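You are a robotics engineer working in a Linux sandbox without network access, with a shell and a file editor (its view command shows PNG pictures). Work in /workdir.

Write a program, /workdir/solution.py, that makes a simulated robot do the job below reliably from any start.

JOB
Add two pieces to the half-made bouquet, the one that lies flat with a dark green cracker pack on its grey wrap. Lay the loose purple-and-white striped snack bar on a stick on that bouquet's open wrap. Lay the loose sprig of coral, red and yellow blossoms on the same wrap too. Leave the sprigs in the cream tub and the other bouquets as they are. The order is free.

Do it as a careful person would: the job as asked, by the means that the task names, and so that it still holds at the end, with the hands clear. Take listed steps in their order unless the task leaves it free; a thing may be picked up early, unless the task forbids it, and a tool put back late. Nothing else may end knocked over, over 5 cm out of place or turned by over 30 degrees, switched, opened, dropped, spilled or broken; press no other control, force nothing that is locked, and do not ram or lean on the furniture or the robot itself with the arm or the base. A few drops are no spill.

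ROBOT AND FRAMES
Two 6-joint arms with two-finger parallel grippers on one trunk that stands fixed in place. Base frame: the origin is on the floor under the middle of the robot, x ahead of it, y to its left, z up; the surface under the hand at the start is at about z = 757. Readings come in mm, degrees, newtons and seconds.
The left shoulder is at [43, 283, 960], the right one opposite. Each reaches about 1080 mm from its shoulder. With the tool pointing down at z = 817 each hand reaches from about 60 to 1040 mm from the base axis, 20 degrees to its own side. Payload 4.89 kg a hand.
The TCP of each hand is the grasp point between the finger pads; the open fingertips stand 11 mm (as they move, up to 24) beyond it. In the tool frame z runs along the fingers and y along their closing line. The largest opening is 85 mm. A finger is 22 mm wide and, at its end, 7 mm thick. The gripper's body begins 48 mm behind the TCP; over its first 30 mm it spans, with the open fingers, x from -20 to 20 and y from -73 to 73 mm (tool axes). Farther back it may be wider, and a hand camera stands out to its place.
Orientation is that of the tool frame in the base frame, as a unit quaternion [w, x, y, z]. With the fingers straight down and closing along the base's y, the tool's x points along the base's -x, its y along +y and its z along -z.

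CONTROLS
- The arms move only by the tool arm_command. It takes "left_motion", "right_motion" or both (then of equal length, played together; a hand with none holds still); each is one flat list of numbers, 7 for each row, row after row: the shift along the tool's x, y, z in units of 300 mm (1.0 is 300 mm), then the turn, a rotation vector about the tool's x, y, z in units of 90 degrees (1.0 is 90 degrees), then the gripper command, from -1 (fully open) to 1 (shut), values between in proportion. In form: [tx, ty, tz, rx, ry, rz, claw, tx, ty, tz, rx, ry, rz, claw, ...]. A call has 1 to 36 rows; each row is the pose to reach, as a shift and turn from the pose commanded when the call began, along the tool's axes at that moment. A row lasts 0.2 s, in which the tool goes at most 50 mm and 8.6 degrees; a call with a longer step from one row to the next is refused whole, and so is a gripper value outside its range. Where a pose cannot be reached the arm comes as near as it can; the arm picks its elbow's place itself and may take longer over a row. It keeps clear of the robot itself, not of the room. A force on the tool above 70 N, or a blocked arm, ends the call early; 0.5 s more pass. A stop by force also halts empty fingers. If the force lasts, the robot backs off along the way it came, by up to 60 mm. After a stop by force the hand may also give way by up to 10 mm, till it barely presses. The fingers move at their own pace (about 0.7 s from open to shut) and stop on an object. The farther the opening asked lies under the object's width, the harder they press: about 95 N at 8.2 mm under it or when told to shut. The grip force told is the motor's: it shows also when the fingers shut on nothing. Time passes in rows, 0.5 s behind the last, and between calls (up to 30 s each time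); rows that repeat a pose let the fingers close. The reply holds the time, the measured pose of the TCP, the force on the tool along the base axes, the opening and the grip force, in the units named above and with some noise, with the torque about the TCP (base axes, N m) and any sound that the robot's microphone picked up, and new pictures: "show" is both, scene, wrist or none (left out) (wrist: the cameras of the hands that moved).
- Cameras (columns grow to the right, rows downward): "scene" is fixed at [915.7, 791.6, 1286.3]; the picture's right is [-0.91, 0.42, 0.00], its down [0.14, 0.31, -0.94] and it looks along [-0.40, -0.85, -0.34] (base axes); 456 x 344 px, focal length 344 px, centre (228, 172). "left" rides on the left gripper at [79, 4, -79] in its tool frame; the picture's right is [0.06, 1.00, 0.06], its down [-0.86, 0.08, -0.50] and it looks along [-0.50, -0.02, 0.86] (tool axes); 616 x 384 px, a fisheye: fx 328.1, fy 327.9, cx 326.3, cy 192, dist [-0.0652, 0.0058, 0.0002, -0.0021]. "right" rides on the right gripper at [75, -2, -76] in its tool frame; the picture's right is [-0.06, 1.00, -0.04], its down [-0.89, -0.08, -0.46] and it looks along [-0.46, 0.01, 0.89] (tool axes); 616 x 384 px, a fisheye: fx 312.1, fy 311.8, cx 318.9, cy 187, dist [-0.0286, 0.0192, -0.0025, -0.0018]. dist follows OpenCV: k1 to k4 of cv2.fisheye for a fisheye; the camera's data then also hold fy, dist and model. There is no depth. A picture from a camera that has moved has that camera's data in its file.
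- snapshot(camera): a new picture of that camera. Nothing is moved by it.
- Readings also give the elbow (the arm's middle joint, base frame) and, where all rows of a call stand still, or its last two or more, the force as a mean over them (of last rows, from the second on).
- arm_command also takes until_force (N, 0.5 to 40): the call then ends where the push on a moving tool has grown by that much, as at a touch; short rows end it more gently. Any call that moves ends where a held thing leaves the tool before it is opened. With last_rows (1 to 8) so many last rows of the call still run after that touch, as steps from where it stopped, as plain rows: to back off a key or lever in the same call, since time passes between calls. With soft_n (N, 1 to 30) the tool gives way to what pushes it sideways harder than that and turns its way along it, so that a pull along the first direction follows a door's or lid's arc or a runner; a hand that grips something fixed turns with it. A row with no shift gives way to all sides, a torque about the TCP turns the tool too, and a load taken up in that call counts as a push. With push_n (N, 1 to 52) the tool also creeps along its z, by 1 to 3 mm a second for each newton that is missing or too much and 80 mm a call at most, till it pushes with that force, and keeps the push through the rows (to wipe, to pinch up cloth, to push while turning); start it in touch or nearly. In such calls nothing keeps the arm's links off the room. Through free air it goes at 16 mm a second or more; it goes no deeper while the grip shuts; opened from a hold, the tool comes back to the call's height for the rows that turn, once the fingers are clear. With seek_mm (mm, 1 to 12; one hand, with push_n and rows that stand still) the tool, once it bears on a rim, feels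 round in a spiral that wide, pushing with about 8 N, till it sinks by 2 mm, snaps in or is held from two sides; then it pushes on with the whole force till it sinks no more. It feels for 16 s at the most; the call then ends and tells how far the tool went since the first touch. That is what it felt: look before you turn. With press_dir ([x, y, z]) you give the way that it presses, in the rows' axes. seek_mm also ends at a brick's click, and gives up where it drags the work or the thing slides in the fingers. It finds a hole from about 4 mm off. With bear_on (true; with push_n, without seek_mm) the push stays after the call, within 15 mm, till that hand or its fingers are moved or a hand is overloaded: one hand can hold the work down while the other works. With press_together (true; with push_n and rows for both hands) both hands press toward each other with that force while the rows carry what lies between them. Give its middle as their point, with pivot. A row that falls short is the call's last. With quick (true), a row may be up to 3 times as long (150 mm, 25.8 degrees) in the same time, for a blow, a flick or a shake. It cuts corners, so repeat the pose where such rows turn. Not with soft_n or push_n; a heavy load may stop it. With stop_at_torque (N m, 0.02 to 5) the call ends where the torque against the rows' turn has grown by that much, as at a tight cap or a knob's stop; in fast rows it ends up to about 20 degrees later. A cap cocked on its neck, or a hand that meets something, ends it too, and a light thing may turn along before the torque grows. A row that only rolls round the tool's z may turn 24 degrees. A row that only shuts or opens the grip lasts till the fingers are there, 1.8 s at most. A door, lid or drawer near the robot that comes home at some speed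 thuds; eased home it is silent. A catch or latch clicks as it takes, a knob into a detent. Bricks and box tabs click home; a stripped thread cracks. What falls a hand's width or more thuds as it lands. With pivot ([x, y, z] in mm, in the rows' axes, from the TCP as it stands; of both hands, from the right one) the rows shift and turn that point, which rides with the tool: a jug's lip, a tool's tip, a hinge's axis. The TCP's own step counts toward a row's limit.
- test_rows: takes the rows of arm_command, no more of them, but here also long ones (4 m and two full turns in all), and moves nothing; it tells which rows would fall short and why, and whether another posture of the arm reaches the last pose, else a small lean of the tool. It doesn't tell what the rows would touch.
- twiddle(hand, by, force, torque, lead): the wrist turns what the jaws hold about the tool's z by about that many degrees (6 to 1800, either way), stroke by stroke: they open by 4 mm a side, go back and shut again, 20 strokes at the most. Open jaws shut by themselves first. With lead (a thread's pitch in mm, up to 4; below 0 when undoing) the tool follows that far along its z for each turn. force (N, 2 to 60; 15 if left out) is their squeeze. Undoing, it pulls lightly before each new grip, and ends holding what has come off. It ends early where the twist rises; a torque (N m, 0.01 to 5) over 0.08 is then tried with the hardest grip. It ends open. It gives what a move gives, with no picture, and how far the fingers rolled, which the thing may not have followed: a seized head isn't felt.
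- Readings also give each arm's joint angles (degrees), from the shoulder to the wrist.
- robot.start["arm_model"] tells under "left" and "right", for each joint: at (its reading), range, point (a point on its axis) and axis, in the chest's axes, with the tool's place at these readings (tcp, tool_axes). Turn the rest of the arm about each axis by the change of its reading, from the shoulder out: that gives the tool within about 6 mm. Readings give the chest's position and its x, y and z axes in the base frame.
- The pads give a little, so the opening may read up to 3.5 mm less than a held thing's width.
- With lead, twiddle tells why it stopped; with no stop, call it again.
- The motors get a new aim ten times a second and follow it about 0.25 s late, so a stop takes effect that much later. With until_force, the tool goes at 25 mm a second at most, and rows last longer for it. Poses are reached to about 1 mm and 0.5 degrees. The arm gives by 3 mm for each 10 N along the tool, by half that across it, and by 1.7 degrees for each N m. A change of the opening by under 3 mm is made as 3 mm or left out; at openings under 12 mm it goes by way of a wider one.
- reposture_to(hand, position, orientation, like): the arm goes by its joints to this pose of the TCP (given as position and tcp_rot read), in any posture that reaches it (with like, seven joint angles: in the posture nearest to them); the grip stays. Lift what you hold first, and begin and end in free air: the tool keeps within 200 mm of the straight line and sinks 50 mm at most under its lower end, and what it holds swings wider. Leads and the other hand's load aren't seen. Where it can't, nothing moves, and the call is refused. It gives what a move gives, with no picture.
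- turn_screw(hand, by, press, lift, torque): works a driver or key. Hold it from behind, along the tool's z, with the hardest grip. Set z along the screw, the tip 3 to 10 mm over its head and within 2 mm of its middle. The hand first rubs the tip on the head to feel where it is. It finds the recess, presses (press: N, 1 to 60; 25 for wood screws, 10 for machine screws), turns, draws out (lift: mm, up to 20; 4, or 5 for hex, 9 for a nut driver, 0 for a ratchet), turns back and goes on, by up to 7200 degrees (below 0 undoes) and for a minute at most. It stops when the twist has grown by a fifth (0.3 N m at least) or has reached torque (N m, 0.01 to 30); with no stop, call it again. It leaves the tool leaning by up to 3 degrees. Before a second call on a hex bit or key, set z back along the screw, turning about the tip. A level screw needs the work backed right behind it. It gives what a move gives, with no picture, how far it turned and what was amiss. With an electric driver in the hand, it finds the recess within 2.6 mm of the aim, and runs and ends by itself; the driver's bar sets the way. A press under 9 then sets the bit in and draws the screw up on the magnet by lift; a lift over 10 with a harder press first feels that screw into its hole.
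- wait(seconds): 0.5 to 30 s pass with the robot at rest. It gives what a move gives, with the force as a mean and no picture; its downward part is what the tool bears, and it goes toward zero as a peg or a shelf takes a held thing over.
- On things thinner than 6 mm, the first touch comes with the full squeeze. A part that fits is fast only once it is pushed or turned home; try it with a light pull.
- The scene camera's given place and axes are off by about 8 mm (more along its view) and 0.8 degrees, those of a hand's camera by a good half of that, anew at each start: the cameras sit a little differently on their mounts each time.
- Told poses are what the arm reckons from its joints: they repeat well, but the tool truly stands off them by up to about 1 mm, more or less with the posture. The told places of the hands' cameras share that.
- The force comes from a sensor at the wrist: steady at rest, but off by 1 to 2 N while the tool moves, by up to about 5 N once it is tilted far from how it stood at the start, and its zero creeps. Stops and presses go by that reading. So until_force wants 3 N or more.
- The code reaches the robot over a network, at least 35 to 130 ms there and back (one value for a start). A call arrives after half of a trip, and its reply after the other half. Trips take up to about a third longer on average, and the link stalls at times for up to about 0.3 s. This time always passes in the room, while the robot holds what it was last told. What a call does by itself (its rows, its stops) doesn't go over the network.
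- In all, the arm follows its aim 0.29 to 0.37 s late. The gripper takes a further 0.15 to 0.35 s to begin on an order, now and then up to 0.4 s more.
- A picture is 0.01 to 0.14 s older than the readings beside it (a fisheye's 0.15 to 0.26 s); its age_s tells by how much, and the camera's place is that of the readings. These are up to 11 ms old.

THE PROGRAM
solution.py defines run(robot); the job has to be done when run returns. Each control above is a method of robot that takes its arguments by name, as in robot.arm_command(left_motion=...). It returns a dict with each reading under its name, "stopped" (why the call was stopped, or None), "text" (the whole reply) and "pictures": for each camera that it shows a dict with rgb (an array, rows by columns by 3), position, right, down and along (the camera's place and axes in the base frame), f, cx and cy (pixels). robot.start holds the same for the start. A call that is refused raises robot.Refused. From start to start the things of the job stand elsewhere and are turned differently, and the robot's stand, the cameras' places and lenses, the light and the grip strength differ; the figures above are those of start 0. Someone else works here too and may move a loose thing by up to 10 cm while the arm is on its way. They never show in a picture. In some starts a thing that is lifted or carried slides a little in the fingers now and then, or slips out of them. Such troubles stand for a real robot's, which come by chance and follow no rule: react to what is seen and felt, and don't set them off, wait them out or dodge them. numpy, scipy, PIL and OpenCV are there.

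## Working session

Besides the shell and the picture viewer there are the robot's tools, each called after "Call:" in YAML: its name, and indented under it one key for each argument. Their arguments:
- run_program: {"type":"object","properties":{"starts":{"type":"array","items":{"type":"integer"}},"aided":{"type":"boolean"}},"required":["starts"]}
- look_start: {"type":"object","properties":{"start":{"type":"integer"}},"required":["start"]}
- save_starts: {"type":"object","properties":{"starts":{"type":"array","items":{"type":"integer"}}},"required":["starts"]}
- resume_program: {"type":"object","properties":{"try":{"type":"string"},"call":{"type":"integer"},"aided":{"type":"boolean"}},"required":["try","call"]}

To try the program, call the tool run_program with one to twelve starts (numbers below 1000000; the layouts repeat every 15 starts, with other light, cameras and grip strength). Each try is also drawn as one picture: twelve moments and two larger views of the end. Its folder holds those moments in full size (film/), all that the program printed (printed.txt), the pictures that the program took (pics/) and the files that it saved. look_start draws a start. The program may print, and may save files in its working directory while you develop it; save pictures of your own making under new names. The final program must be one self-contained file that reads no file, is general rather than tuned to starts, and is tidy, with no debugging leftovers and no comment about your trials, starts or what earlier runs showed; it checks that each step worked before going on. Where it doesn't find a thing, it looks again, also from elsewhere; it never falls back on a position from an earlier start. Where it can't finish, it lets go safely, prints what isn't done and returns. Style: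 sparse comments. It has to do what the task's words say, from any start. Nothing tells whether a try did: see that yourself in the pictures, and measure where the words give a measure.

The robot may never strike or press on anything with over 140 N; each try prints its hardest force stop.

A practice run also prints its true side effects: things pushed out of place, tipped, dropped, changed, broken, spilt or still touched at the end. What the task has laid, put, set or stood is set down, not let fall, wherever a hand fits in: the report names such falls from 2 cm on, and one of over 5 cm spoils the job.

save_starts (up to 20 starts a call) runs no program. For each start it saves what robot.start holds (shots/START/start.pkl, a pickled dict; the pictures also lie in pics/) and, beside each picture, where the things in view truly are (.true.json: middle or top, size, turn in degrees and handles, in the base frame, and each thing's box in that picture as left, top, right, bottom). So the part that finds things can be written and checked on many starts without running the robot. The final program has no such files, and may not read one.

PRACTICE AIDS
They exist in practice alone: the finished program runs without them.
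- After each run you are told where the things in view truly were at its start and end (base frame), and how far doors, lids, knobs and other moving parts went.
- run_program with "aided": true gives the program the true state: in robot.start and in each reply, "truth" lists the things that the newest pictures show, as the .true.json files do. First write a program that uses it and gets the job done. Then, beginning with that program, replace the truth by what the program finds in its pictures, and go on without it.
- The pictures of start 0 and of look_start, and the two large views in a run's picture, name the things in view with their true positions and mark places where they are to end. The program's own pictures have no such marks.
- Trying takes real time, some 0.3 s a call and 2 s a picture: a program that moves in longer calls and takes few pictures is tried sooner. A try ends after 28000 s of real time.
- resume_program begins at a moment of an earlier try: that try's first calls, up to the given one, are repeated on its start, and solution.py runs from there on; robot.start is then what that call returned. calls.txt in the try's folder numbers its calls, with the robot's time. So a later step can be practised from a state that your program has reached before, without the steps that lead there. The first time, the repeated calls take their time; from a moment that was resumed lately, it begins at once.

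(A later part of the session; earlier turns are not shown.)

```bash
cd /workdir && cat src/a_head.py src/b_eye.py src/c_find.py
```

```text
"""Lay the loose snack bar and the loose blossom sprig on the half-made bouquet.

Lengths are in mm and angles in degrees, in the base frame unless noted.
"""
from collections import namedtuple
from itertools import chain, combinations, product, takewhile

import cv2
import numpy as np
from scipy.ndimage import maximum_filter1d
from scipy.optimize import least_squares, minimize
from scipy.signal import fftconvolve
from scipy.spatial import ConvexHull
from scipy.spatial.transform import Rotation

# x, y: the grip point; z: the lowest corner of the shut fingers.
# The fingers lean towards the heading, with the camera on their upper side.
Pose = namedtuple("Pose", "x y z heading lean")


class GiveUp(Exception):
    pass


class Seen(namedtuple("Seen", "xy angle scale score pattern")):
    """Where a thing lies; `outer` and `inner` lead out of and into its own frame."""

    def outer(self, points):
        return self.xy + self.scale * np.asarray(points) @ frame(self.angle)

    def inner(self, points):
        return (np.asarray(points) - self.xy) @ frame(self.angle).T / self.scale


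def unit(angle):
    return np.array([np.cos(np.radians(angle)), np.sin(np.radians(angle))])


def frame(angle):
    """Rows are the forward and the leftward axis of a level frame."""
    return np.array([unit(angle), unit(angle + 90)])


def bearing(vector):
    return float(np.degrees(np.arctan2(vector[1], vector[0])))


def signed(angle, period=360):
    return (angle + period / 2) % period - period / 2


def box(back, front, right, left):
    return [(back, right), (front, right), (front, left), (back, left)]


def depth_in(outline, points):
    """How far the points lie inside the outline's convex hull, negative outside."""
    edges = ConvexHull(outline).equations
    return -(np.asarray(points) @ edges[:, :2].T + edges[:, 2]).max(-1)


def grid(centre, z, radius, cell):
    """Points of a level square; columns run along x and rows along y."""
    steps = cell * np.arange(-(radius // cell), radius // cell + 1)
    x, y = np.meshgrid(centre[0] + steps, centre[1] + steps)
    return np.dstack([x, y, np.full(x.shape, z)])


# ---------------------------------------------------------------- camera

TABLE_RANGE = (600.0, 860.0)
SOFTNESS = 2.2


def tones(rgb):
    """Log brightness, red over green and green over blue."""
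    red, green, blue = np.moveaxis(np.log(np.float32(rgb) + 12), -1, 0)
    return np.stack([(red + green + blue) / 3, red - green, green - blue], -1)


class View:
    """A hand camera's picture. `mount` is the camera's shift and turn off its told place."""

    def __init__(self, picture, position, axes, gap, mount, table_z):
        self.picture, self.axes, self.mount = picture, axes, mount
        blur = SOFTNESS * picture["f"] / (self.origin[2] - table_z)
        self.tones = cv2.GaussianBlur(tones(picture["rgb"]), (0, 0), blur)
        self.clear = np.ones(self.tones.shape[:2], np.uint8)
        for side in (-1, 1):
            finger = product((-13, 13), (gap / 2 - 3, gap / 2 + 12), (-25, 25 - tip_rise(gap, 0)))
            links = product((-20, 20), (gap / 2 - 12, gap / 2 + 36), (-45, -24))
            for corners in (finger, links):
                self.hide(position + np.array(list(corners)) * (1, side, 1) @ axes.T)

    def hide(self, corners):
        outline = cv2.convexHull(np.int32(self.project(corners)))
        cv2.fillConvexPoly(self.clear, outline, 0)

    @property
    def origin(self):
        return self.picture["position"] + self.axes @ self.mount[:3]

    def project(self, points):
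        lens = self.picture
        told = np.array([lens["right"], lens["down"], lens["along"]]).T
        turn = Rotation.from_rotvec(self.mount[3:], degrees=True).as_matrix()
        local = (points - self.origin) @ (self.axes @ turn @ self.axes.T @ told)
        aside = np.hypot(local[..., 0], local[..., 1]) + 1e-9
        angle = np.minimum(np.arctan2(aside, local[..., 2]), 1.4)
        bent = angle * np.polyval([*lens["dist"][::-1], 1], angle ** 2)
        flat = local[..., :2] * (bent / aside)[..., None]
        return np.float32(flat * (lens["f"], lens["fy"]) + (lens["cx"], lens["cy"]))

    def sample(self, points):
        """The tones at a 2D array of points, and which of the points are in sight."""
        pixels = self.project(points)
        return (cv2.remap(self.tones, pixels, None, cv2.INTER_LINEAR,
                          borderMode=cv2.BORDER_REPLICATE),
                cv2.remap(self.clear, pixels, None, cv2.INTER_NEAREST) > 0)

    def features(self):
        """Rays, in tool axes, to striking spots of the picture, and their descriptors."""
        points = grid(self.origin, self.origin[2] - 300, 440, 1)
        grey = cv2.cvtColor(self.picture["rgb"], cv2.COLOR_RGB2GRAY)
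        grey = cv2.normalize(cv2.GaussianBlur(grey, (0, 0), 0.8), None, 0, 255, cv2.NORM_MINMAX)
        grey = cv2.remap(grey, self.project(points), None, cv2.INTER_LINEAR)
        mask = cv2.erode(np.uint8(self.sample(points)[1]), np.ones((13, 13), np.uint8))
        spots, looks = cv2.SIFT_create(contrastThreshold=0.02).detectAndCompute(grey, mask)
        rays = np.array([points[0, 0] + (*spot.pt, 0) - self.origin for spot in spots])
        return rays / np.linalg.norm(rays, axis=1, keepdims=True) @ self.axes, looks


def calibrate(views):
    """The camera's mount error and the table's height, from spots that several views share."""
    pairs = []
    for one, other in combinations([(view, *view.features()) for view in views], 2):
        (view_a, rays_a, looks_a), (view_b, rays_b, looks_b) = one, other
        for best, second in cv2.BFMatcher().knnMatch(looks_a, looks_b, k=2):
            if best.distance < 0.7 * second.distance:
                pairs.append(((rays_a[best.queryIdx], rays_b[best.trainIdx]),
                              (view_a.axes, view_b.axes), (view_a.origin, view_b.origin)))
    if len(pairs) < 30:
        raise GiveUp("the pictures show too little of the table")
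    rays, axes, origins = map(np.array, zip(*pairs))

    def meet(mount):
        turn = Rotation.from_rotvec(mount[3:], degrees=True).as_matrix()
        ray_a, ray_b = np.einsum("nkij,nkj->kni", axes, rays @ turn.T)
        from_a, from_b = np.swapaxes(origins + axes @ mount[:3], 0, 1)
        across = np.cross(ray_a, ray_b)
        across /= np.linalg.norm(across, axis=1, keepdims=True)
        far_a, far_b, miss = np.linalg.solve(np.stack([ray_a, -ray_b, across], -1),
                                             (from_b - from_a)[..., None])[..., 0].T
        return from_a[:, 2] + far_a * ray_a[:, 2], 600 * miss / np.hypot(far_a, far_b)

    def misfit(mount):
        return np.concatenate([meet(mount)[1], mount[:3] / 5, mount[3:] / 0.5])

    mount = np.zeros(6)
    for slack in (6, 1):
        mount = least_squares(misfit, mount, loss="cauchy", f_scale=slack).x
    heights, misses = meet(mount)
    heights = heights[(abs(misses) < 2) & (heights > TABLE_RANGE[0]) & (heights < TABLE_RANGE[1])]
    if len(heights) < 10:
        raise GiveUp("the table's height was not found")
    level = abs(heights[:, None] - heights) < 3
    return mount, float(np.median(heights[level[level.sum(1).argmax()]]))


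# --------------------------------------------------------- finding things

WOOD, MAT, WRAP, BLUSH = (92, 82, 76), (112, 96, 114), (172, 156, 150), (220, 197, 184)
PAPER, PURPLE, LEAF = (203, 212, 203), (150, 118, 142), (92, 130, 50)
CORAL, PEACH, RED, YELLOW = (215, 115, 95), (225, 140, 112), (200, 48, 45), (200, 170, 50)
STICK_CONTRAST = 0.07
GROUND_RANGE = (-0.8, -0.3, -0.2), (0.25, 0.05, 0.05)

# z: the height of the top; tone: how the camera sees its wood; scale: the size of things.
Table = namedtuple("Table", "z tone scale")


class Pattern:
    """A thing's look from above, painted from patches of (outline, height, colour).

    A patch of WOOD stands for any dark ground.
    """

    def __init__(self, patches, cell=4, brightness=1.0, in_sight=0.55, stiffness=2):
        self.cell, self.in_sight, self.stiffness = cell, in_sight, stiffness
        self.weights = np.float32([brightness, 1.3, 1.0])
        self.radius = int(max(np.hypot(*np.transpose(patch[0])).max() for patch in patches)) + 1
        canvas = np.zeros((2 * self.radius + 1, 2 * self.radius + 1, 6), np.float32)
        for outline, height, rgb in patches:
            mask = np.zeros(canvas.shape[:2], np.uint8)
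            cv2.fillPoly(mask, [np.int32(np.round(outline)) + self.radius], 1)
            canvas[mask > 0] = (*(tones(rgb) - tones(WOOD)), rgb == WOOD, height, 1)
        rows, columns = np.multiply(np.nonzero(canvas[::cell // 2, ::cell // 2, 5]), cell // 2)
        soft = cv2.GaussianBlur(canvas, (0, 0), SOFTNESS)[rows, columns]
        soft /= soft[:, 5:]
        self.points = np.column_stack([columns, rows]) - self.radius
        self.tones, self.heights = self.weights * soft[:, :3], soft[:, 4]
        self.leeway = [soft[:, 3:4] * self.weights * limit for limit in GROUND_RANGE]

    @staticmethod
    def likeness(painted, mean, square, cross):
        """1 for a perfect match, from the moments of the tones that were seen."""
        offset = ((mean - painted.mean(0)) ** 2).sum(-1)
        return (2 * cross - 0.3 * offset) / (square - (mean ** 2).sum(-1) + painted.var(0).sum())

    def score(self, view, table, seen):
        points = np.column_stack([seen.outer(self.points), table.z + table.scale * self.heights])
        found, clear = view.sample(points[None])
        if clear.mean() < self.in_sight:
            return -1.0
        found = self.weights * (found - table.tone)
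        found -= np.clip(found - self.tones, *self.leeway)
        found, painted = found[clear], self.tones[clear[0]]
        cross = (found * (painted - painted.mean(0))).sum(1).mean()
        likeness = self.likeness(painted, found.mean(0), (found ** 2).sum(1).mean(), cross)
        stretch = np.log(seen.scale / table.scale)
        return likeness - 0.2 * (1 - clear.mean()) - self.stiffness * stretch ** 2

    def guesses(self, view, table, centre, radius, allowed):
        reach = int(self.radius * table.scale / self.cell) + 1
        points = grid(centre, table.z + self.heights.mean(), radius + reach * self.cell, self.cell)
        found, clear = view.sample(points)
        found = self.weights * (found - table.tone) * clear[..., None]
        layers = np.dstack([found, (found ** 2).sum(-1), found])
        paint = np.column_stack([np.ones((len(self.tones), 4)), self.tones - self.tones.mean(0)])
        angles, scores = np.arange(0, 360, 12), []
        for angle in angles:
            cells = np.int32(np.round(reach - self.points @ frame(angle) * table.scale / self.cell))
            kernel = np.zeros((2 * reach + 1, 2 * reach + 1, 7), np.float32)
            np.add.at(kernel, (cells[:, 1], cells[:, 0]), paint / len(paint))
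            sums = fftconvolve(layers, kernel, "same", axes=(0, 1))
            scores.append(self.likeness(self.tones, sums[..., :3], sums[..., 3],
                                        sums[..., 4:].sum(-1)))
        places = points[..., :2]
        wanted = (np.linalg.norm(places - centre, axis=-1) <= radius) & allowed(places)
        best = np.where(wanted, np.max(scores, 0), -1)
        for _ in range(3):
            row, column = np.unravel_index(best.argmax(), best.shape)
            if best[row, column] < 0.2:
                return
            angle = angles[np.argmax([score[row, column] for score in scores])]
            yield Seen(places[row, column], angle, table.scale, 0, self)
            best[np.linalg.norm(places - places[row, column], axis=-1) < 25] = -1

    def refine(self, view, table, guess):
        def moved(change):
            return guess._replace(xy=guess.xy + change[:2], angle=guess.angle + change[2],
                                  scale=guess.scale * np.exp(change[3] / 100))

        simplex = np.vstack([np.zeros(4), 4 * np.eye(4)])
        fit = minimize(lambda change: -self.score(view, table, moved(change)), simplex[0],
                       method="Nelder-Mead",
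                       options={"initial_simplex": simplex, "xatol": 0.3, "fatol": 0.002})
        return moved(fit.x)._replace(score=-fit.fun)

    def match(self, view, table, centre, radius, allowed=lambda places: True):
        fits = [self.refine(view, table, guess)
                for guess in self.guesses(view, table, centre, radius, allowed)]
        return [fit for fit in fits if allowed(fit.xy)]


def best_of(fits, least):
    return max((fit for fit in fits if fit.score >= least), key=lambda fit: fit.score, default=None)


def disc(x, y, radius):
    return [(x, y) + radius * unit(angle) for angle in range(0, 360, 30)]


def sprig_pattern(*spots):
    return Pattern([(disc(x, y, radius), 17, rgb) for x, y, radius, rgb in spots],
                   brightness=0.0, in_sight=0.33, stiffness=4)


BAR_OUTLINE, BAR_SEAM = box(-53, 53, -19, 19), (-44, 0)
BAR_FRONT = Pattern([(box(-62, 62, -28, 28), 9, WOOD), (BAR_OUTLINE, 9, PAPER),
                     (box(-15, 15, -18, 18), 12, PURPLE)], brightness=0.4, stiffness=6)
BAR_BACK = Pattern([(box(-68, 68, -34, 34), 8, WOOD), (BAR_OUTLINE, 8, (238, 232, 224))],
                   stiffness=12)
SPRIG_FRONT = sprig_pattern(
    (5, 0, 56, WOOD), (6, -15, 11, LEAF), (-14, -25, 8, LEAF), (-30, -19, 7, LEAF),
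    (31, 0, 19, CORAL), (47, -4, 7, YELLOW), (24, 25, 9, YELLOW), (0, 23, 8, YELLOW),
    (-27, 22, 9, RED), (13, 17, 8, RED), (-5, 8, 7, RED))
SPRIG_BACK = sprig_pattern(
    (5, 0, 56, WOOD), (1, 11, 7, LEAF), (12, 18, 7, LEAF), (-10, 25, 7, LEAF), (-28, 19, 7, LEAF),
    (26, -2, 15, PEACH), (44, -7, 11, PEACH), (48, 3, 5, YELLOW), (23, -22, 10, YELLOW),
    (-1, -21, 8, YELLOW), (-24, -21, 8, RED), (-5, -7, 5, RED), (10, -18, 4, RED))

WRAP_OUTLINE = [(-107, 68), (25, 78), (48, 99), (147, 90), (80, -17), (65, -106), (-22, -104),
                (-105, -28)]
HANDLE_OUTLINE = [(-135, -80), (-75, -20), (-42, -60), (-101, -118)]
# The tub and the upright bouquets beside it, in the same frame.
TUB_BESIDE = (-112, 184)
NEIGHBOUR_OUTLINES = [[(68, -105), (105, -35), (200, 50), (400, 50), (400, -200), (110, -200)],
                      [(-55, -250), (-30, -170), (400, -150), (400, -600), (-55, -600)]]
BOUQUET = Pattern([
    ([(-122, 10), (-122, 82), (20, 90), (20, 10)], 4, MAT),
    (WRAP_OUTLINE, 5, WRAP),
    ([(-60, -58), (-30, -54), (80, -17), (65, -106), (-22, -104)], 11, BLUSH),
    (HANDLE_OUTLINE, 30, BLUSH),
    ([(-100, -47), (-91, -43), (-58, -80), (-66, -88), (-88, -80)], 35, (135, 60, 135)),
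    ([(-40, 42), (67, 54), (74, -17), (-36, -27)], 11, (60, 85, 58)),
    ([(-30, 38), (4, 41), (8, -16), (-26, -20)], 14, (220, 208, 188)),
    ([(13, 30), (35, 33), (36, 44), (54, 45), (59, -10), (40, -13), (38, -6), (16, -5)], 14,
     (195, 175, 125)),
], cell=6, in_sight=0.3)

CASE_OUTLINE, TUB_OUTLINE = box(-82, 82, -51, 51), box(-124, 124, -92, 92)
CASE = Pattern([(box(-92, 92, -61, 61), 67, WOOD), (CASE_OUTLINE, 67, (232, 226, 215)),
                (box(-71, 71, -40, 41), 67, (136, 122, 114)),
                (box(-47, 49, -9, 23), 72, (235, 120, 70)),
                (box(-38, 40, -9, 13), 67, (136, 122, 114))], cell=6)
TUB = Pattern([(box(-145, 145, -112, 80), 94, MAT), (TUB_OUTLINE, 94, (232, 225, 180)),
               (box(-116, 116, -84, 84), 94, (180, 170, 115)),
               (disc(0, -20, 58), 45, (95, 135, 52))], cell=8, in_sight=0.75)


def stick_evidence(view, table, bar, front):
    """From 0 to 1: how much of a straight tan line runs back from `front` in the bar's frame."""
    along, aside = np.meshgrid(np.arange(-156, front, 3), np.arange(-22, 23))
    points = np.dstack([bar.outer(np.dstack([along, aside])), np.full(along.shape, table.z + 6)])
    found, clear = view.sample(points)
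    tan = cv2.blur(found[..., 1] + found[..., 2], (3, 1))
    ridge = np.clip((tan[6:-6] - np.maximum(tan[:-12], tan[12:])) / STICK_CONTRAST, 0, 1)
    ridge[:, ~clear[14:-14].all(0)] = 0.5
    ends = np.transpose(list(product(range(len(ridge)), repeat=2)))
    lines = np.int32(np.linspace(*ends, ridge.shape[1]).T + 0.5)
    return ridge[lines, np.arange(ridge.shape[1])].mean(1).max()


# Where along a piece and how askew the jaws may take it, best first, and the gaps they close to.
Hold = namedtuple("Hold", "places skews gaps")


class Piece:
    """`widths` is the range of gaps at which it is well held; it is let go at `release_height`."""

    def __init__(self):
        self.seen, self.laid, self.tried = None, False, []


class Bar(Piece):
    """Its frame lies in the middle of the packet and points away from the stick."""
    name = "snack bar"
    outline = [*product((54, 0, -54), (20, -20)), *product(range(-164, -54, 27), (0,))]
    core = [(35, 0), (-35, 0)]
    height, widths, open_gap, release_height = 22, (34, 45), 60, 20

    @staticmethod
    def fits(view, table, *region):
        for pattern, stick_end, handicap in ((BAR_FRONT, -60, 0.45), (BAR_BACK, 6, 0.62)):
            for fit in pattern.match(view, table, *region):
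                ways = [fit, fit._replace(angle=fit.angle + 180)]
                sticks = [stick_evidence(view, table, way, stick_end) for way in ways]
                score = fit.score + 0.6 * max(sticks) - handicap
                yield ways[np.argmax(sticks)]._replace(score=score)

    @staticmethod
    def hold(head_first):
        return Hold((0, 14, -14), (0, -12, 12), [35.5])

    @staticmethod
    def spots(head_first):
        """Where it may come to lie in the bouquet's frame, best first."""
        if head_first:
            return [(ahead, 17) for ahead in range(28, 3, -4)]
        return [(ahead, 8) for ahead in range(-8, -41, -4)]


class Sprig(Piece):
    """Its frame points from the stem to the coral blossom."""
    name = "blossom sprig"
    outline = [(54, 0), (30, 33), (-15, 38), (-60, 20), (-60, -20), (-15, -38), (30, -33)]
    core = [(0, 0), (20, 0)]
    height, widths, open_gap, release_height = 34, (12, 50), 85, 16
    neck = 24

    @staticmethod
    def fits(view, table, *region):
        return SPRIG_FRONT.match(view, table, *region) + SPRIG_BACK.match(view, table, *region)

    def hold(self, head_first):
        """Face up it is taken by its middle, face down by the coral blossom."""
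        if self.seen.pattern is SPRIG_FRONT:
            return Hold((8, 22, -6), (0, -12, 12), (42, 38, 34, 30))
        gaps = (45, 41, 37, 33, 29, 25, 21)
        if head_first:
            return Hold((32, 28, 36), (12, 0, 24), gaps)
        return Hold((25, 21, 29), (6, 0, 12), gaps)

    @staticmethod
    def spots(head_first):
        return [((-2 if head_first else 2) - short, -40) for short in range(0, 61, 4)]
```

```bash
cd /workdir && cat src/d_arm.py; cat dev/hook.py; cat dev/ends.py
```

```text
# ------------------------------------------------------------------ arms

FULL_GAP = 85.0
TOUCH_FORCE, GRIP_FORCE = 4.0, 20.0
GIVE = 0.25  # mm for each newton
ROW_STEP, ROW_TURN = 45.0, 8.0
HAND_LENGTH, WRIST_LINK, WRIST_OFFSET = 242.0, 100.0, 134.0
MIN_STRETCH, MAX_STRETCH, SHOULDER_ROOM = 215.0, 811.0, 275.0
ROLL_MARGIN = 10.0
TURNING_SPOT = (450.0, 20.0)


def tool_axes(pose):
    turn = Rotation.from_euler("ZYX", [pose.heading, -pose.lean, 180], degrees=True)
    return turn.as_matrix()


def tcp_offset(heading, lean):
    cos, sin = unit(lean)
    return np.append(-12 * sin * unit(heading), 24 * cos + 11 * sin)


def tcp(pose):
    return np.array(pose[:3]) + tcp_offset(pose.heading, pose.lean)


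def wrist_at(pose):
    return tcp(pose) - HAND_LENGTH * tool_axes(pose)[:, 2]


def apart(one, other):
    """The shift and the turn between two poses."""
    return (np.linalg.norm(tcp(one) - tcp(other)),
            np.hypot(signed(one.heading - other.heading), one.lean - other.lean))


def tip_rise(gap, lean):
    """How much higher the fingertips stand at this opening than when shut."""
    return (57 - np.sqrt(57 ** 2 - (gap / 2 - 5.5) ** 2)) * unit(lean)[0]


def hand_points(pose, gap):
    """Outer corners of the fingers, the gripper's body and the camera."""
    half = np.array([(-11, gap / 2 + 8, 24), (11, gap / 2 + 8, 20), (-20, gap / 2 + 26, -25),
                     (20, gap / 2 + 26, -25), (-20, gap / 4 + 52, -50), (-42, 42, -85),
                     (-45, 42, -140), (-45, 42, -200), (105, 30, -75)])
    return tcp(pose) + np.vstack([half, half * (1, -1, 1)]) @ tool_axes(pose).T


class Arm:
    def __init__(self, robot, side):
        self.robot, self.side = robot, side
        self.state = robot.start
        self.asked_gap = FULL_GAP
        self.mount, self.table = np.zeros(6), None
        self.shoulder = np.add(robot.start["chest position"],
                               robot.start["arm_model"][side]["point"][0])

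    def mirrored(self, pose):
        """This arm's counterpart of a pose of the right arm."""
        return pose if self.side == "right" else pose._replace(y=-pose.y, heading=-pose.heading)

    @property
    def gap(self):
        return self.state[self.side + "_finger_gap"]

    @property
    def grip_force(self):
        return self.state[self.side + "_finger_force"]

    def measured(self):
        axes = Rotation.from_quat(np.roll(self.state[self.side + "_tcp_rot"], -1)).as_matrix()
        return np.array(self.state[self.side + "_position"], float), axes

    @property
    def pose(self):
        position, axes = self.measured()
        heading = bearing(axes[:, 1]) + 90
        lean = bearing([-axes[2, 2], axes[:2, 2] @ unit(heading)])
        return Pose(*(position - tcp_offset(heading, lean)), heading, lean)

    def plane(self, pose):
        """The bearing of the upright plane in which the arm lies."""
        wrist = wrist_at(pose) - self.shoulder
        skew = np.degrees(np.arcsin(min(1.0, WRIST_OFFSET / np.hypot(*wrist[:2]))))
        return bearing(wrist) + (skew if self.side == "left" else -skew)

    def wrist_links(self, pose):
        """The wrist, and the two links that lead from it to the forearm."""
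        wrist, normal = wrist_at(pose), np.append(unit(self.plane(pose) + 90), 0)
        back = np.cross(normal, tool_axes(pose)[:, 2])
        return (wrist, WRIST_LINK * back / np.linalg.norm(back),
                (self.shoulder - wrist) @ normal * normal)

    def wrist_points(self, pose):
        """The underside of the wrist's housings, which hang low when the hand leans forward."""
        wrist, back, aside = self.wrist_links(pose)
        centres = wrist + back + [back / 2, aside / 2, aside]
        return np.vstack(centres[:, None] + list(product((-35, 35), (-35, 35), (-45,))))

    def slack(self, *poses):
        """How far the poses lie within reach and clear of the other arm; negative if not."""
        stretches = [np.linalg.norm(sum(self.wrist_links(pose)) - self.shoulder) for pose in poses]
        other = self.shoulder[:2] * (1, -1)
        room = min(np.linalg.norm(wrist_at(pose)[:2] - other) for pose in poses)
        return min(min(stretches) - MIN_STRETCH, MAX_STRETCH - max(stretches), room - SHOULDER_ROOM)

    def roll(self, pose):
        return (pose.heading - self.plane(pose)) % 360

    def unwound(self, pose):
        """The same pose, its heading counted on from the end of the wrist's roll."""
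        return pose._replace(heading=self.plane(pose) + self.roll(pose))

    def within_roll(self, pose):
        plane = self.plane(pose)
        roll = np.clip(pose.heading - plane, ROLL_MARGIN, 360 - ROLL_MARGIN)
        return pose._replace(heading=plane + roll)

    def line(self, waypoints, step, turn):
        """Evenly spaced poses on straight lines from the hand through the waypoints."""
        corners = np.array([self.unwound(pose) for pose in (self.pose, *waypoints)])
        for last, goal in zip(corners, corners[1:]):
            change = goal - last
            size = max(np.linalg.norm(change[:3]) / step, np.linalg.norm(change[3:]) / turn)
            yield from map(Pose._make, np.linspace(last, goal, int(size) + 2)[1:])

    def path(self, waypoints, step):
        """One pose for each row of a command."""
        poses = [self.pose]
        latest = poses[0]
        for pose in map(self.within_roll, self.line(waypoints, step / 8, 1)):
            if np.any(np.greater(apart(pose, poses[-1]), (step, ROW_TURN))):
                poses.append(latest)
            latest = pose
        return poses[1:] + [latest]

    def rows(self, poses):
        position, axes = self.measured()
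        rows, last = [], np.zeros(3)
        for pose in poses:
            turn = Rotation.from_matrix(axes.T @ tool_axes(pose)).as_rotvec(degrees=True)
            if np.linalg.norm(last) > 90 and turn @ last < 0:  # past half a turn
                turn *= 1 - 360 / np.linalg.norm(turn)
            rows += [*(axes.T @ (tcp(pose) - position) / 300), *(turn / 90), self.claw()]
            last = turn
        return {self.side + "_motion": [float(value) for value in rows]}

    def claw(self):
        return float(1 - 2 * self.asked_gap / FULL_GAP)

    def can_follow(self, waypoints):
        """Asks the robot about the way, as far as less than a full turn leads."""
        heading = self.unwound(self.pose).heading
        poses = takewhile(lambda pose: abs(pose.heading - heading) < 335,
                          map(self.within_roll, self.line(waypoints, 120, 25)))
        try:
            reply = self.robot.test_rows(**self.rows(poses))
        except self.robot.Refused:
            return False
        return "every row is in reach" in reply["text"]

    def route(self, *waypoints):
        """The waypoints, if need be after a turn where the arm has room; None if out of reach."""
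        spot = waypoints[0]._replace(x=TURNING_SPOT[0], y=TURNING_SPOT[1])
        plane = self.plane(spot._replace(lean=0))
        detour = [spot._replace(heading=plane + np.clip(self.roll(pose), 30, 330))
                  for pose in (self.pose, waypoints[0])]
        return next(filter(self.can_follow, ([*waypoints], [*detour, *waypoints])), None)

    def go(self, *waypoints, step=ROW_STEP, **options):
        """True if the hand came to the last waypoint without a stop."""
        poses = self.path(waypoints, step)
        for first in range(0, max(len(poses) - 1, 1), 35):
            part = poses[first:first + 36]
            self.state = self.robot.arm_command(**self.rows(part), **options)
            if self.state["stopped"] or np.any(np.greater(apart(self.pose, part[-1]), (10, 4))):
                return False
        return True

    def go_to_height(self, z, **options):
        return self.go(self.pose._replace(z=z), **options)

    def rise_to(self, z, **options):
        return self.pose.z > z - 3 or self.go_to_height(z, **options)

    def feel_down(self, z, step=2.5):
        """True if the hand touched something on its way down to z."""
        self.go_to_height(z, step=step, until_force=TOUCH_FORCE)
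        return bool(self.state["stopped"])

    def jaws(self, gap):
        """Closing fingers grow longer, so the hand first rises to keep them off the ground."""
        lean, gap = self.pose.lean, np.clip(gap, 0, FULL_GAP)
        rise = (max(tip_rise(self.asked_gap, lean) - tip_rise(gap, lean), 0)
                + np.clip(GIVE * (abs(self.state[self.side + "_wrist_force"][2]) - 15), 0, 8))
        row = [*map(float, rise * self.measured()[1][2] / 300), 0.0, 0.0, 0.0]
        rows = [*row, self.claw()]
        self.asked_gap = gap
        rows += [*row, self.claw()] * 2
        self.state = self.robot.arm_command(**{self.side + "_motion": rows})

    def holds(self):
        return self.gap > self.asked_gap and self.grip_force > 7

    def squeeze(self, narrowest, force=GRIP_FORCE):
        """Closes step by step until the jaws press gently; True if they hold something."""
        while self.grip_force < force and self.asked_gap > max(narrowest, 16):
            self.jaws(self.asked_gap - 3.1)
        return self.holds()

    def still_holds(self):
        return self.squeeze(self.asked_gap - 4.5, 0.6 * GRIP_FORCE)

    def look(self):
        table_z = self.table.z if self.table else np.mean(TABLE_RANGE)
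        self.state = self.robot.wait(seconds=0.5)
        picture = self.robot.snapshot(camera=self.side)["pictures"][self.side]
        return View(picture, *self.measured(), self.gap, self.mount, table_z)




import pickle as _pk, sys as _sys
_n = [0]; _T = {}
def _fmt(r):
    if isinstance(r, Seen): return '(%d %d a%d s%.2f)' % (*r.xy, signed(r.angle), r.score) + ('B' if r.pattern in (BAR_BACK, SPRIG_BACK) else '')
    if isinstance(r, Grasp): return '(h%d l%d %s%d)' % (r.pose.heading % 360, r.pose.lean, 'nat' if r.head_first else 'rev', r.at)
    return '%.1f' % r if isinstance(r, float) else str(r)[:1]
_look = Arm.look
def _saving(self):
    z = self.table.z if self.table else 730; v = _look(self); _n[0] += 1
    for st in (self.robot.start, self.state)[_n[0] > 1:]:
        for x in st.get('truth') or []: _T[x['name']] = x
    f = _sys._getframe(1); tag = f.f_code.co_name
    if tag == 'look_from': tag = f.f_back.f_code.co_name.strip('<>')
    _pk.dump(dict(pic=v.picture, position=self.measured()[0], axes=v.axes, gap=self.gap, truth=dict(_T), z0=z), open(f'v{_n[0]:02d}_{tag}.pkl', 'wb'))
    return v
Arm.look = _saving
def _wrap(name, extra):
    f = getattr(Job, name)
    def g(self, *a, **k):
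        r = f(self, *a, **k); print(extra(self, r, *a), end='\n' if name in ('attempt', 'survey') else ' '); return r
    setattr(Job, name, g)
_why = lambda j, r: '' if r else '[t%d %s %s]' % (j.arm.state['clock'], np.int32(j.arm.pose), (j.arm.state['stopped'] or '')[30:60])
_wrap('survey', lambda j, r: 'z%.1f S%.2f bq%s tall%d' % (j.table.z, j.table.scale, _fmt(j.bouquet), len(j.tall_things)) + str([np.int32(o.mean(0)).tolist() for o, h in j.tall_things]))
_wrap('find', lambda j, r, p, *a: p.name[-3:] + _fmt(r))
_wrap('follow_bouquet', lambda j, r, *a: 'bq' + (_fmt(j.bouquet) if r else 'NONE'))
_wrap('aim', lambda j, r, *a: 'aim' + _fmt(r) + _why(j, r))
_wrap('touch_down', lambda j, r, *a: 'touch' + _fmt(r and float(r - j.table.z)))
_wrap('grip', lambda j, r, *a: 'grip%s %.0fmm %.0fN' % (_why(j, r), j.arm.gap, j.arm.state[j.arm.side + '_finger_force']))
_wrap('bring', lambda j, r, *a: 'bring%s %.0fmm %.0fN' % (_why(j, r), j.arm.gap, j.arm.state['right_finger_force']))
_wrap('change_hands', lambda j, r: '<%s z%.1f>' % (j.arm.side, j.table.z))
_wrap('attempt', lambda j, r, p: '=> ' + (str(np.int32(j.bouquet.inner(p.seen.xy))) if p.seen else '-'))

_feel = Arm.feel_down
def _feeling(self, *a, **k):
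    r = _feel(self, *a, **k); f = _sys._getframe(1)
    if f.f_code.co_name in ('set_down', 'lay'): print('down%s%.0f' % (str(r)[0], self.pose.z - f.f_locals['self'].table.z), end=' ')
    return r
Arm.feel_down = _feeling
# mosaic of the last right-hand picture of each try of a run: python3 dev/ends.py 041
import sys,glob,numpy as np,cv2
ims=[]
for r in sorted(glob.glob(f'/workdir/runs/{sys.argv[1]}_*')):
    f=sorted(glob.glob(r+'/pics/*right*.png'))[-1]; im=cv2.imread(f)[40:384,140:480].copy()
    cv2.putText(im,r.split('start')[-1],(4,16),0,0.55,(0,255,255),2); ims.append(im)
while len(ims)%4: ims.append(0*ims[0])
cv2.imwrite('/workdir/t.png',np.vstack([np.hstack(ims[k:k+4]) for k in range(0,len(ims),4)]))
```

```bash
cd /workdir && cat src/e_job.py
```

```text
# --------------------------------------------------------------- the job

PARK = Pose(400, -620, 1280, 180, 0)
SURVEY = [Pose(450, -200, 1075, 180, 25), Pose(450, 220, 1075, 160, 25),
          Pose(600, 0, 1050, 100, 0), Pose(560, -100, 1000, 60, 45), Pose(800, -60, 1020, 40, 30)]

# Heights of the fingertips above the table.
CARRY_HEIGHT, HOVER_HEIGHT, LOOK_HEIGHT = 40, 115, 160
SAG = 16  # room under a held piece, which may slide in the fingers

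# The lane that leads past the tub to the wrap, in the bouquet's frame.
LANE_END = (-80, -5)
LANE_ENTRIES = [LANE_END, (-220, -10), (-340, -20), (-340, 10), (-440, -15), (-450, 20),
                (-300, 30), (-380, 50)]

BARE_MIDDLE = box(200, 640, -220, 340)
MIDDLE_SPOTS = list(product((310, 380, 450, 520), (-110, -40, 30, 100)))

SURE, LIKELY, PLAUSIBLE, FAINT = 0.64, 0.5, 0.42, 0.25
SIGHT, EASY_SLACK = 380, 35

# at: the grip point along the piece; press: where fingertips first set it level, if it needs that.
Grasp = namedtuple("Grasp", "pose head_first at gaps press")


class Job:
    def __init__(self, robot):
        self.arm, self.idle_arm = Arm(robot, "right"), Arm(robot, "left")
        self.bar, self.sprig = self.pieces = Bar(), Sprig()
        self.bouquet = self.taken_from = None
        self.tall_things, self.neighbours, self.carry_height = [], [], CARRY_HEIGHT

    @property
    def table(self):
        return self.arm.table

    def look_from(self, pose):
        route = self.arm.route(pose)
        if route:
            self.arm.go(*route)
        return self.arm.look()

    def look_round(self, scale):
        """Pictures of the whole table, by which the working hand's camera is calibrated."""
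        views = [self.look_from(self.arm.mirrored(pose)) for pose in SURVEY]
        self.arm.mount[:], z = calibrate(views)
        wood, clear = views[0].sample(grid((400, 0), z, 130, 4))
        self.arm.table = Table(z, np.median(wood[clear], 0), scale)
        return views

    @staticmethod
    def park(arm):
        route = arm.route(arm.mirrored(PARK))
        if not (route and arm.go(*route)):
            raise GiveUp(f"the {arm.side} arm could not be moved out of the way")

    def change_hands(self):
        self.arm.rise_to(self.table.z + LOOK_HEIGHT)
        self.park(self.arm)
        self.arm, self.idle_arm = self.idle_arm, self.arm
        if not self.table:
            self.look_round(self.bouquet.scale)

    def survey(self):
        self.park(self.idle_arm)
        views = self.look_round(0.95)
        self.find_bouquet(views[-1])
        self.arm.table = self.table._replace(scale=self.bouquet.scale)
        self.find_tall_things(views)
        for piece in self.pieces:
            self.find(piece, views, SIGHT, SURE)

    def find_tall_things(self, views):
        """If the case or the tub is not seen, pieces are carried high enough to clear both."""
        self.neighbours = [(self.bouquet.outer(outline), 400) for outline in NEIGHBOUR_OUTLINES]
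        cases = [fit for view in views
                 for fit in CASE.match(view, self.table, view.origin[:2], SIGHT)]
        over_tub = self.look_from(self.over_bouquet(np.add(TUB_BESIDE, (-70, -20)), 280, 30))
        beside = self.bouquet._replace(xy=self.bouquet.outer(TUB_BESIDE))
        tubs = [TUB.refine(view, self.table, beside) for view in (*views, over_tub)]
        for fits, outline, height in ((cases, CASE_OUTLINE, 80), (tubs, TUB_OUTLINE, 96)):
            seen = best_of(fits, 0.45)
            if seen:
                self.tall_things.append((seen.outer(outline), height * self.table.scale))
            else:
                self.carry_height = HOVER_HEIGHT

    def find_bouquet(self, view):
        elsewhere = (self.look_from(SURVEY[-1]._replace(x=820, y=y, heading=50))
                     for y in (-200, 40))
        for view in chain([view], elsewhere):
            self.bouquet = best_of(BOUQUET.match(view, self.table, view.origin[:2], SIGHT), 0.52)
            if self.bouquet:
                return
        raise GiveUp("the half-made bouquet was not found")

    def follow_bouquet(self, view):
        """True if the bouquet is seen about where it was; the pieces on it are left out."""
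        for piece in self.pieces:
            if piece.seen:
                view.hide(np.insert(piece.seen.outer(piece.outline), 2, self.table.z + 22, axis=1))
        fits = [BOUQUET.refine(view, self.table, self.bouquet),
                *BOUQUET.match(view, self.table, self.bouquet.xy, 120)]
        fits = [fit for fit in fits if abs(signed(fit.angle - self.bouquet.angle)) < 50
                and (fit.score > 0.52 or np.linalg.norm(fit.xy - self.bouquet.xy) < 20)]
        seen = best_of(fits, 0.3)
        if seen:
            self.bouquet = seen._replace(scale=self.table.scale)
        return bool(seen)

    def may_be_loose(self, places):
        """Places in the tub, on the case and among the other bouquets are ruled out."""
        local = self.bouquet.inner(places)
        free = (local[..., 0] < -80) | (depth_in(WRAP_OUTLINE, local) > -40)
        for outline, _ in self.tall_things:
            free &= depth_in(outline, places) < -5
        return free & (local[..., 0] < 130) & (depth_in(HANDLE_OUTLINE, local) < 0)

    def find(self, piece, views, radius, least, centre=None):
        ground = self.table
        if centre is not None and depth_in(WRAP_OUTLINE, self.bouquet.inner(centre)) > 0:
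            ground = ground._replace(z=ground.z + 14)
        fits = [fit for view in views for fit in piece.fits(
            view, ground, view.origin[:2] if centre is None else centre, radius, self.may_be_loose)]
        seen = best_of(fits, least)
        piece.seen = seen and seen._replace(scale=self.table.scale)
        return piece.seen

    def search(self, piece):
        """Looks under the hand, then everywhere; near the hand a poorer match will do at last."""
        self.arm.asked_gap = FULL_GAP
        self.arm.rise_to(self.table.z + LOOK_HEIGHT)
        here, views = self.arm.pose[:2], [self.arm.look()]
        if self.find(piece, views, 220, SURE):
            return True
        for pose in SURVEY[::-1]:
            views.append(self.look_from(self.arm.mirrored(pose)))
            if self.find(piece, views[-1:], SIGHT, SURE):
                return True
        return bool(self.find(piece, views, 150, LIKELY, here))

    def on_wrap(self, piece):
        if not piece.seen:
            return False
        return depth_in(WRAP_OUTLINE, self.bouquet.inner(piece.seen.outer(piece.core))).min() > 20

    def done(self, piece):
        return piece.laid and self.on_wrap(piece)

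    def lies_left(self, piece):
        return piece.seen and piece.seen.xy[1] > 120 and self.bouquet.inner(piece.seen.xy)[1] > 150

    def over_bouquet(self, local, height, lean):
        pose = Pose(*self.bouquet.outer(local), self.table.z + height, self.bouquet.angle, lean)
        heading = max(signed(pose.heading) + 12, self.arm.plane(pose) + 13)
        return pose._replace(heading=heading)

    def laying_pose(self, piece, head_first, at, lean):
        """The rank and the pose of the best spot that is in reach."""
        for rank, (ahead, left) in enumerate(piece.spots(head_first)):
            pose = self.over_bouquet((ahead + (at if head_first else -at), left), 10, lean)
            if self.arm.slack(pose, pose._replace(z=pose.z + 60)) > 0 and not self.wrist_lift(pose):
                return rank, pose
        return None, None

    def lift_needed(self, points, things, margin):
        """How far each set of points has to rise to clear the things by the margin."""
        lifts = np.zeros(points.shape[:-1])
        for outline, height in things:
            near = depth_in(outline, points[..., :2]) > -margin
            lifts = np.maximum(lifts, near * (self.table.z + height + margin - points[..., 2]))
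        return lifts.max(-1)

    def wrist_lift(self, pose):
        return self.lift_needed(self.arm.wrist_points(pose), self.tall_things, 8)

    def grasps(self, piece):
        """The ways to take the piece and lay it, each with a cost for being less than ideal."""
        seen, lays = piece.seen, self.arm.side == "right"
        for head_first in (True, False):
            places, skews, gaps = piece.hold(head_first)
            for at, lean in product(places, (30, 36, 42, 48)):
                rank = self.laying_pose(piece, head_first, at, lean)[0] if lays else 0
                if rank is None:
                    continue
                for skew in skews:
                    heading = seen.angle + skew + (0 if head_first else 180)
                    pose, seam = (Pose(*seen.outer(local), self.table.z, heading, lean)
                                  for local in ((at, 0), BAR_SEAM))
                    press = seam if seen.pattern is BAR_FRONT else None
                    failures = sum(max(apart(pose, tried._replace(lean=lean))) < 8
                                   for tried in piece.tried)
                    yield (Grasp(pose, head_first, at, gaps, press),
                           220 * (lays and not head_first) + 20 * abs(skew - skews[0])
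                           + 5 * abs(at - places[0]) + 5 * lean + 12 * rank + 50 * failures ** 2)

    def choose_grasp(self, piece):
        """The best grasp that is in reach and has room, and the route to hover over it."""
        arm, options = self.arm, []
        least_slack = EASY_SLACK if arm.side == "right" and self.lies_left(piece) else 0
        for grasp, cost in self.grasps(piece):
            poses = [pose for pose in (grasp.pose, grasp.press) if pose]
            stops = [pose._replace(z=pose.z + up) for up in (HOVER_HEIGHT, -14) for pose in poses]
            roll, slack = arm.roll(grasp.pose), arm.slack(*stops)
            hand = np.vstack([hand_points(pose, piece.open_gap) for pose in poses])
            blocked = self.lift_needed(hand, self.tall_things + self.neighbours, 4)
            if (slack >= least_slack and blocked < 100 and not any(map(self.wrist_lift, poses))
                    and all(abs(signed(arm.roll(pose))) > ROLL_MARGIN for pose in poses)):
                cost += ((roll / 20) ** 2 + 0.3 * abs(roll - arm.roll(arm.pose))
                         + 4 * max(EASY_SLACK - slack, 0) + 30 * blocked)
                options.append((cost, grasp, stops))
        for _, grasp, stops in sorted(options):
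            route = arm.route(*stops)
            if route:
                return grasp, route[:1 - len(stops)]
        return None, None

    def aim(self, piece):
        """Hovers over the piece until a close look agrees with the grasp."""
        self.arm.asked_gap = FULL_GAP
        self.arm.rise_to(self.table.z + HOVER_HEIGHT)
        for looks in range(5):
            grasp, route = self.choose_grasp(piece)
            if not grasp:
                return None
            shift, turn = apart(self.arm.pose, route[-1])
            if looks and shift < 15 and turn < 14:
                return grasp
            if not self.arm.go(*route):
                return None
            view = [self.arm.look()]
            if not (self.find(piece, view, 150, SURE, grasp.pose[:2])
                    or self.find(piece, view, 30, PLAUSIBLE, grasp.pose[:2])):
                return None
        return None

    def touch_down(self, pose):
        """Lowers the hand on the spot until it touches; returns the height of what it met."""
        arm = self.arm
        if not arm.go(pose._replace(z=arm.pose.z)):
            return None
        near = self.table.z + 30
        if (arm.pose.z > near + 10 and arm.feel_down(near, 5)) or arm.feel_down(self.table.z - 22):
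            return arm.pose.z + tip_rise(arm.gap, pose.lean)
        return None

    def level_bar(self, press):
        """The bar rocks on its stick; two fingertips on its rear seam set it level."""
        self.arm.jaws(19 * self.table.scale)
        self.touch_down(press)
        self.arm.go_to_height(self.arm.pose.z + 22, step=5)

    def grip(self, piece, grasp):
        """Feels for the ground, checks that the piece is between the jaws, and lifts it."""
        arm, pose, aimed = self.arm, grasp.pose, piece.seen
        piece.tried.append(pose)
        if grasp.press:
            self.level_bar(grasp.press)
        arm.jaws(piece.open_gap)
        floor = self.touch_down(pose)
        if floor is None or floor > self.table.z + 30:
            piece.tried.append(pose)
            return False
        over_wrap = depth_in(WRAP_OUTLINE, self.bouquet.inner(pose[:2])) > -20
        arm.go_to_height(arm.pose.z + (2.5 if over_wrap else 1.0))

        if not self.find(piece, [arm.look()], 25, FAINT, aimed.xy):
            return False
        ahead, left = abs(aimed.inner(piece.seen.xy))
        if ahead > 14 or left > 9:
            return False
        self.taken_from = pose._replace(z=floor)
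        for gap in grasp.gaps:
            arm.jaws(gap * self.table.scale)
        narrowest, widest = np.multiply(piece.widths, self.table.scale)
        seated = arm.squeeze(narrowest - 5) and narrowest < arm.gap < widest
        if seated and arm.go_to_height(floor + 25, step=15) and arm.still_holds():
            piece.seen, piece.laid = None, False
            return True
        return False

    def obstacles(self):
        pieces = [(piece.seen.outer(piece.outline), piece.height + 16 * self.on_wrap(piece))
                  for piece in self.pieces if piece.seen]
        return [*self.tall_things, *pieces, (self.bouquet.outer(WRAP_OUTLINE), 34),
                (self.bouquet.outer(HANDLE_OUTLINE), 39)]

    def sweep(self, piece, grasp, poses):
        """The corners of the hand and of the held piece at each of the poses."""
        held = np.subtract(piece.outline, (grasp.at, 0)) * (1 if grasp.head_first else -1)
        shape = np.vstack([hand_points(Pose(0, 0, 0, 0, grasp.pose.lean), self.arm.gap),
                           np.insert(self.table.scale * held, 2, -SAG, axis=1)])
        poses = np.array(poses)
        turns = Rotation.from_euler("z", -poses[:, 3:4], degrees=True).as_matrix()
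        return poses[:, None, :3] + shape @ turns

    def routes(self, entry, *rest):
        """Ways to the entry and on, which do their turning at different places."""
        start, entry = self.arm.unwound(self.arm.pose), self.arm.unwound(entry)
        yield [entry, *rest]
        for x, y in [start[:2], entry[:2], *MIDDLE_SPOTS]:
            before, half, after = (self.arm.within_roll(entry._replace(x=x, y=y, heading=heading))
                                   for heading in np.linspace(start.heading, entry.heading, 3))
            yield [half, entry, *rest]
            yield [before, after, entry, *rest]

    def carry(self, piece, grasp, routes):
        """Takes the roomiest route, as low as the things on the way allow."""
        arm, things, low = self.arm, self.obstacles(), self.table.z + self.carry_height

        def level(poses):
            return [pose._replace(z=low) for pose in poses]

        def crowding(route):
            points = self.sweep(piece, grasp, level(arm.line(route, 25, 8)))
            near = [np.clip(depth_in(outline, points[..., :2]) + 55, 0, 70) / 15
                    * (points[..., 2] < self.table.z + height)
                    for outline, height in self.tall_things + self.neighbours]
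            return np.sum(np.power(near, 4)) + np.sum(1 + self.lift_needed(points, things, 25) / 20)

        route = next(filter(arm.can_follow, sorted(map(level, routes), key=crowding)), None)
        if not route:
            return False
        poses = level(arm.line(route, 15, 5))
        lifts = self.lift_needed(self.sweep(piece, grasp, poses), things, 14)
        lifts = maximum_filter1d(np.maximum(lifts, [self.wrist_lift(pose) for pose in poses]), 9)
        poses = [pose._replace(z=low + lift) for pose, lift in zip(poses, lifts)]
        return arm.rise_to(poses[0].z - 20) and arm.go(*poses) and arm.still_holds()

    def bring(self, piece, grasp):
        """Carries the piece over its spot on the wrap."""
        arm, lean = self.arm, grasp.pose.lean
        end = self.over_bouquet(LANE_END, 0, lean)
        routes = [route for entry in LANE_ENTRIES
                  for route in self.routes(self.over_bouquet(entry, 0, lean), end)]
        if not self.carry(piece, grasp, routes):
            return False
        for height in (0, HOVER_HEIGHT):
            if not arm.rise_to(self.table.z + height):
                return False
            view = arm.look()
            held = self.sweep(piece, grasp, [arm.pose])[0, -len(piece.outline):]
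            view.hide(held + (0, 0, SAG + piece.height))
            if self.follow_bouquet(view):
                break
        spot = self.laying_pose(piece, grasp.head_first, grasp.at, lean)[1]
        return arm.still_holds() and spot and self.carry(piece, grasp, [[spot]])

    def free_spot(self, piece, grasp):
        """The pose in the table's bare middle that leaves the most room round the held piece."""
        def room(pose):
            points = self.sweep(piece, grasp, [pose])[0, -len(piece.outline):, :2]
            nearest = max(depth_in(outline, points).max() for outline, _ in self.obstacles())
            return min(-nearest, depth_in(BARE_MIDDLE, points).min(), self.arm.slack(pose))

        held = self.arm.unwound(grasp.pose)
        return max((self.arm.within_roll(held._replace(x=x, y=y)) for x, y in MIDDLE_SPOTS),
                   key=room)

    def set_down(self, gap, lowest=-8):
        """Lowers what is held to that height, or until it touches, and lets go."""
        arm = self.arm
        if arm.pose.z < self.table.z + 50 or not arm.feel_down(self.table.z + 40, 5):
            arm.feel_down(self.table.z + lowest)
        for wider in (10, 20, FULL_GAP):  # rising between, so as not to drag the wrap along
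            arm.jaws(min(arm.gap + wider, gap))
            arm.go_to_height(arm.pose.z + 6, step=4)
        arm.go_to_height(arm.pose.z + 40, step=15)

    def put_back(self):
        """Frees the hand, leaving what it holds where that was taken."""
        arm = self.arm
        if arm.holds() and apart(arm.pose, self.taken_from)[0] > 12:
            hover = self.taken_from._replace(z=self.table.z + HOVER_HEIGHT + SAG)
            if np.linalg.norm(np.subtract(arm.pose[:2], hover[:2])) > 12 and arm.rise_to(hover.z):
                arm.go(*(arm.route(hover) or [arm.pose]))
            if arm.holds():
                self.set_down(70)
        if arm.asked_gap < 60:
            arm.jaws(60)

    def lay(self, piece, grasp):
        arm, where = self.arm, self.arm.pose[:2]
        may_droop = piece is self.sprig and grasp.head_first and grasp.at < piece.neck
        if may_droop and arm.feel_down(self.table.z + 27):
            # It hangs head down, and will topple forward.
            ahead, left = self.bouquet.inner(where)
            arm.go_to_height(arm.pose.z + 15, step=10)
            arm.go(self.over_bouquet((min(ahead, -24), left), arm.pose.z - self.table.z,
                                     grasp.pose.lean), step=10)
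        self.set_down(piece.open_gap - 8, piece.release_height * self.table.scale)
        piece.laid = True
        self.inspect(piece, where)

    def inspect(self, laid, where):
        """Looks where the pieces on the bouquet have come to rest."""
        self.arm.asked_gap = FULL_GAP
        self.arm.rise_to(self.table.z + HOVER_HEIGHT)
        view = self.look_from(self.over_bouquet((-90, 0), LOOK_HEIGHT, 40))
        for piece in self.pieces:
            if piece is laid or self.on_wrap(piece):
                centre = where if piece is laid else piece.seen.xy
                if not self.find(piece, [view], 110, SURE, centre):
                    self.find(piece, [view], 45, PLAUSIBLE, centre)
        self.follow_bouquet(view)

    def pass_over(self, piece):
        """The left hand sets the piece down within easy reach of the right one."""
        self.change_hands()
        grasp = self.aim(piece)
        if (grasp and self.grip(piece, grasp)
                and self.carry(piece, grasp, self.routes(self.free_spot(piece, grasp)))):
            self.set_down(piece.open_gap)
        else:
            self.put_back()
        self.search(piece)
        self.change_hands()

    def attempt(self, piece):
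        grasp = self.aim(piece)
        if not grasp:
            if self.lies_left(piece):
                self.pass_over(piece)
        elif self.grip(piece, grasp) and self.bring(piece, grasp):
            self.lay(piece, grasp)
        else:
            self.put_back()

    def withdraw(self):
        self.put_back()
        if self.table:
            self.arm.rise_to(self.table.z + LOOK_HEIGHT)
            self.arm.go(*(self.arm.route(self.arm.mirrored(SURVEY[-1])) or [self.arm.pose]))


def run(robot):
    job = Job(robot)
    try:
        job.survey()
        for piece in job.pieces * 3:
            for _ in range(4):
                if not (piece.seen or job.search(piece)) or job.done(piece):
                    break
                job.attempt(piece)
    except (GiveUp, robot.Refused) as reason:
        print("Stopped:", reason)
    job.withdraw()
    for piece in job.pieces:
        if not job.on_wrap(piece):
            print(f"Not done: the {piece.name} was not seen on the bouquet's wrap.")
```

```bash
cd /workdir && sed -i 's/core = \[(35, 0), (-35, 0)\]/core = [(20, 0), (-45, 0)]/' src/c_find.py && cat src/*.py > solution.py && python3 -c "import ast;ast.parse(open('solution.py').read());import solution" && grep -n "core = " solution.py && grep -c "" solution.py && grep -n "pickle\|open(\|truth" solution.py; ls runs | tail -3; md5sum solution.py
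```

```text
350:    core = [(20, 0), (-45, 0)]
359:                score = fit.score + 0.6 * max(sticks) - handicap
378:    core = [(0, 0), (20, 0)]
1070
042_start5006
042_start5007
042_start5019
110e099e27c1d15118770bfc3f7784fe  solution.py
```

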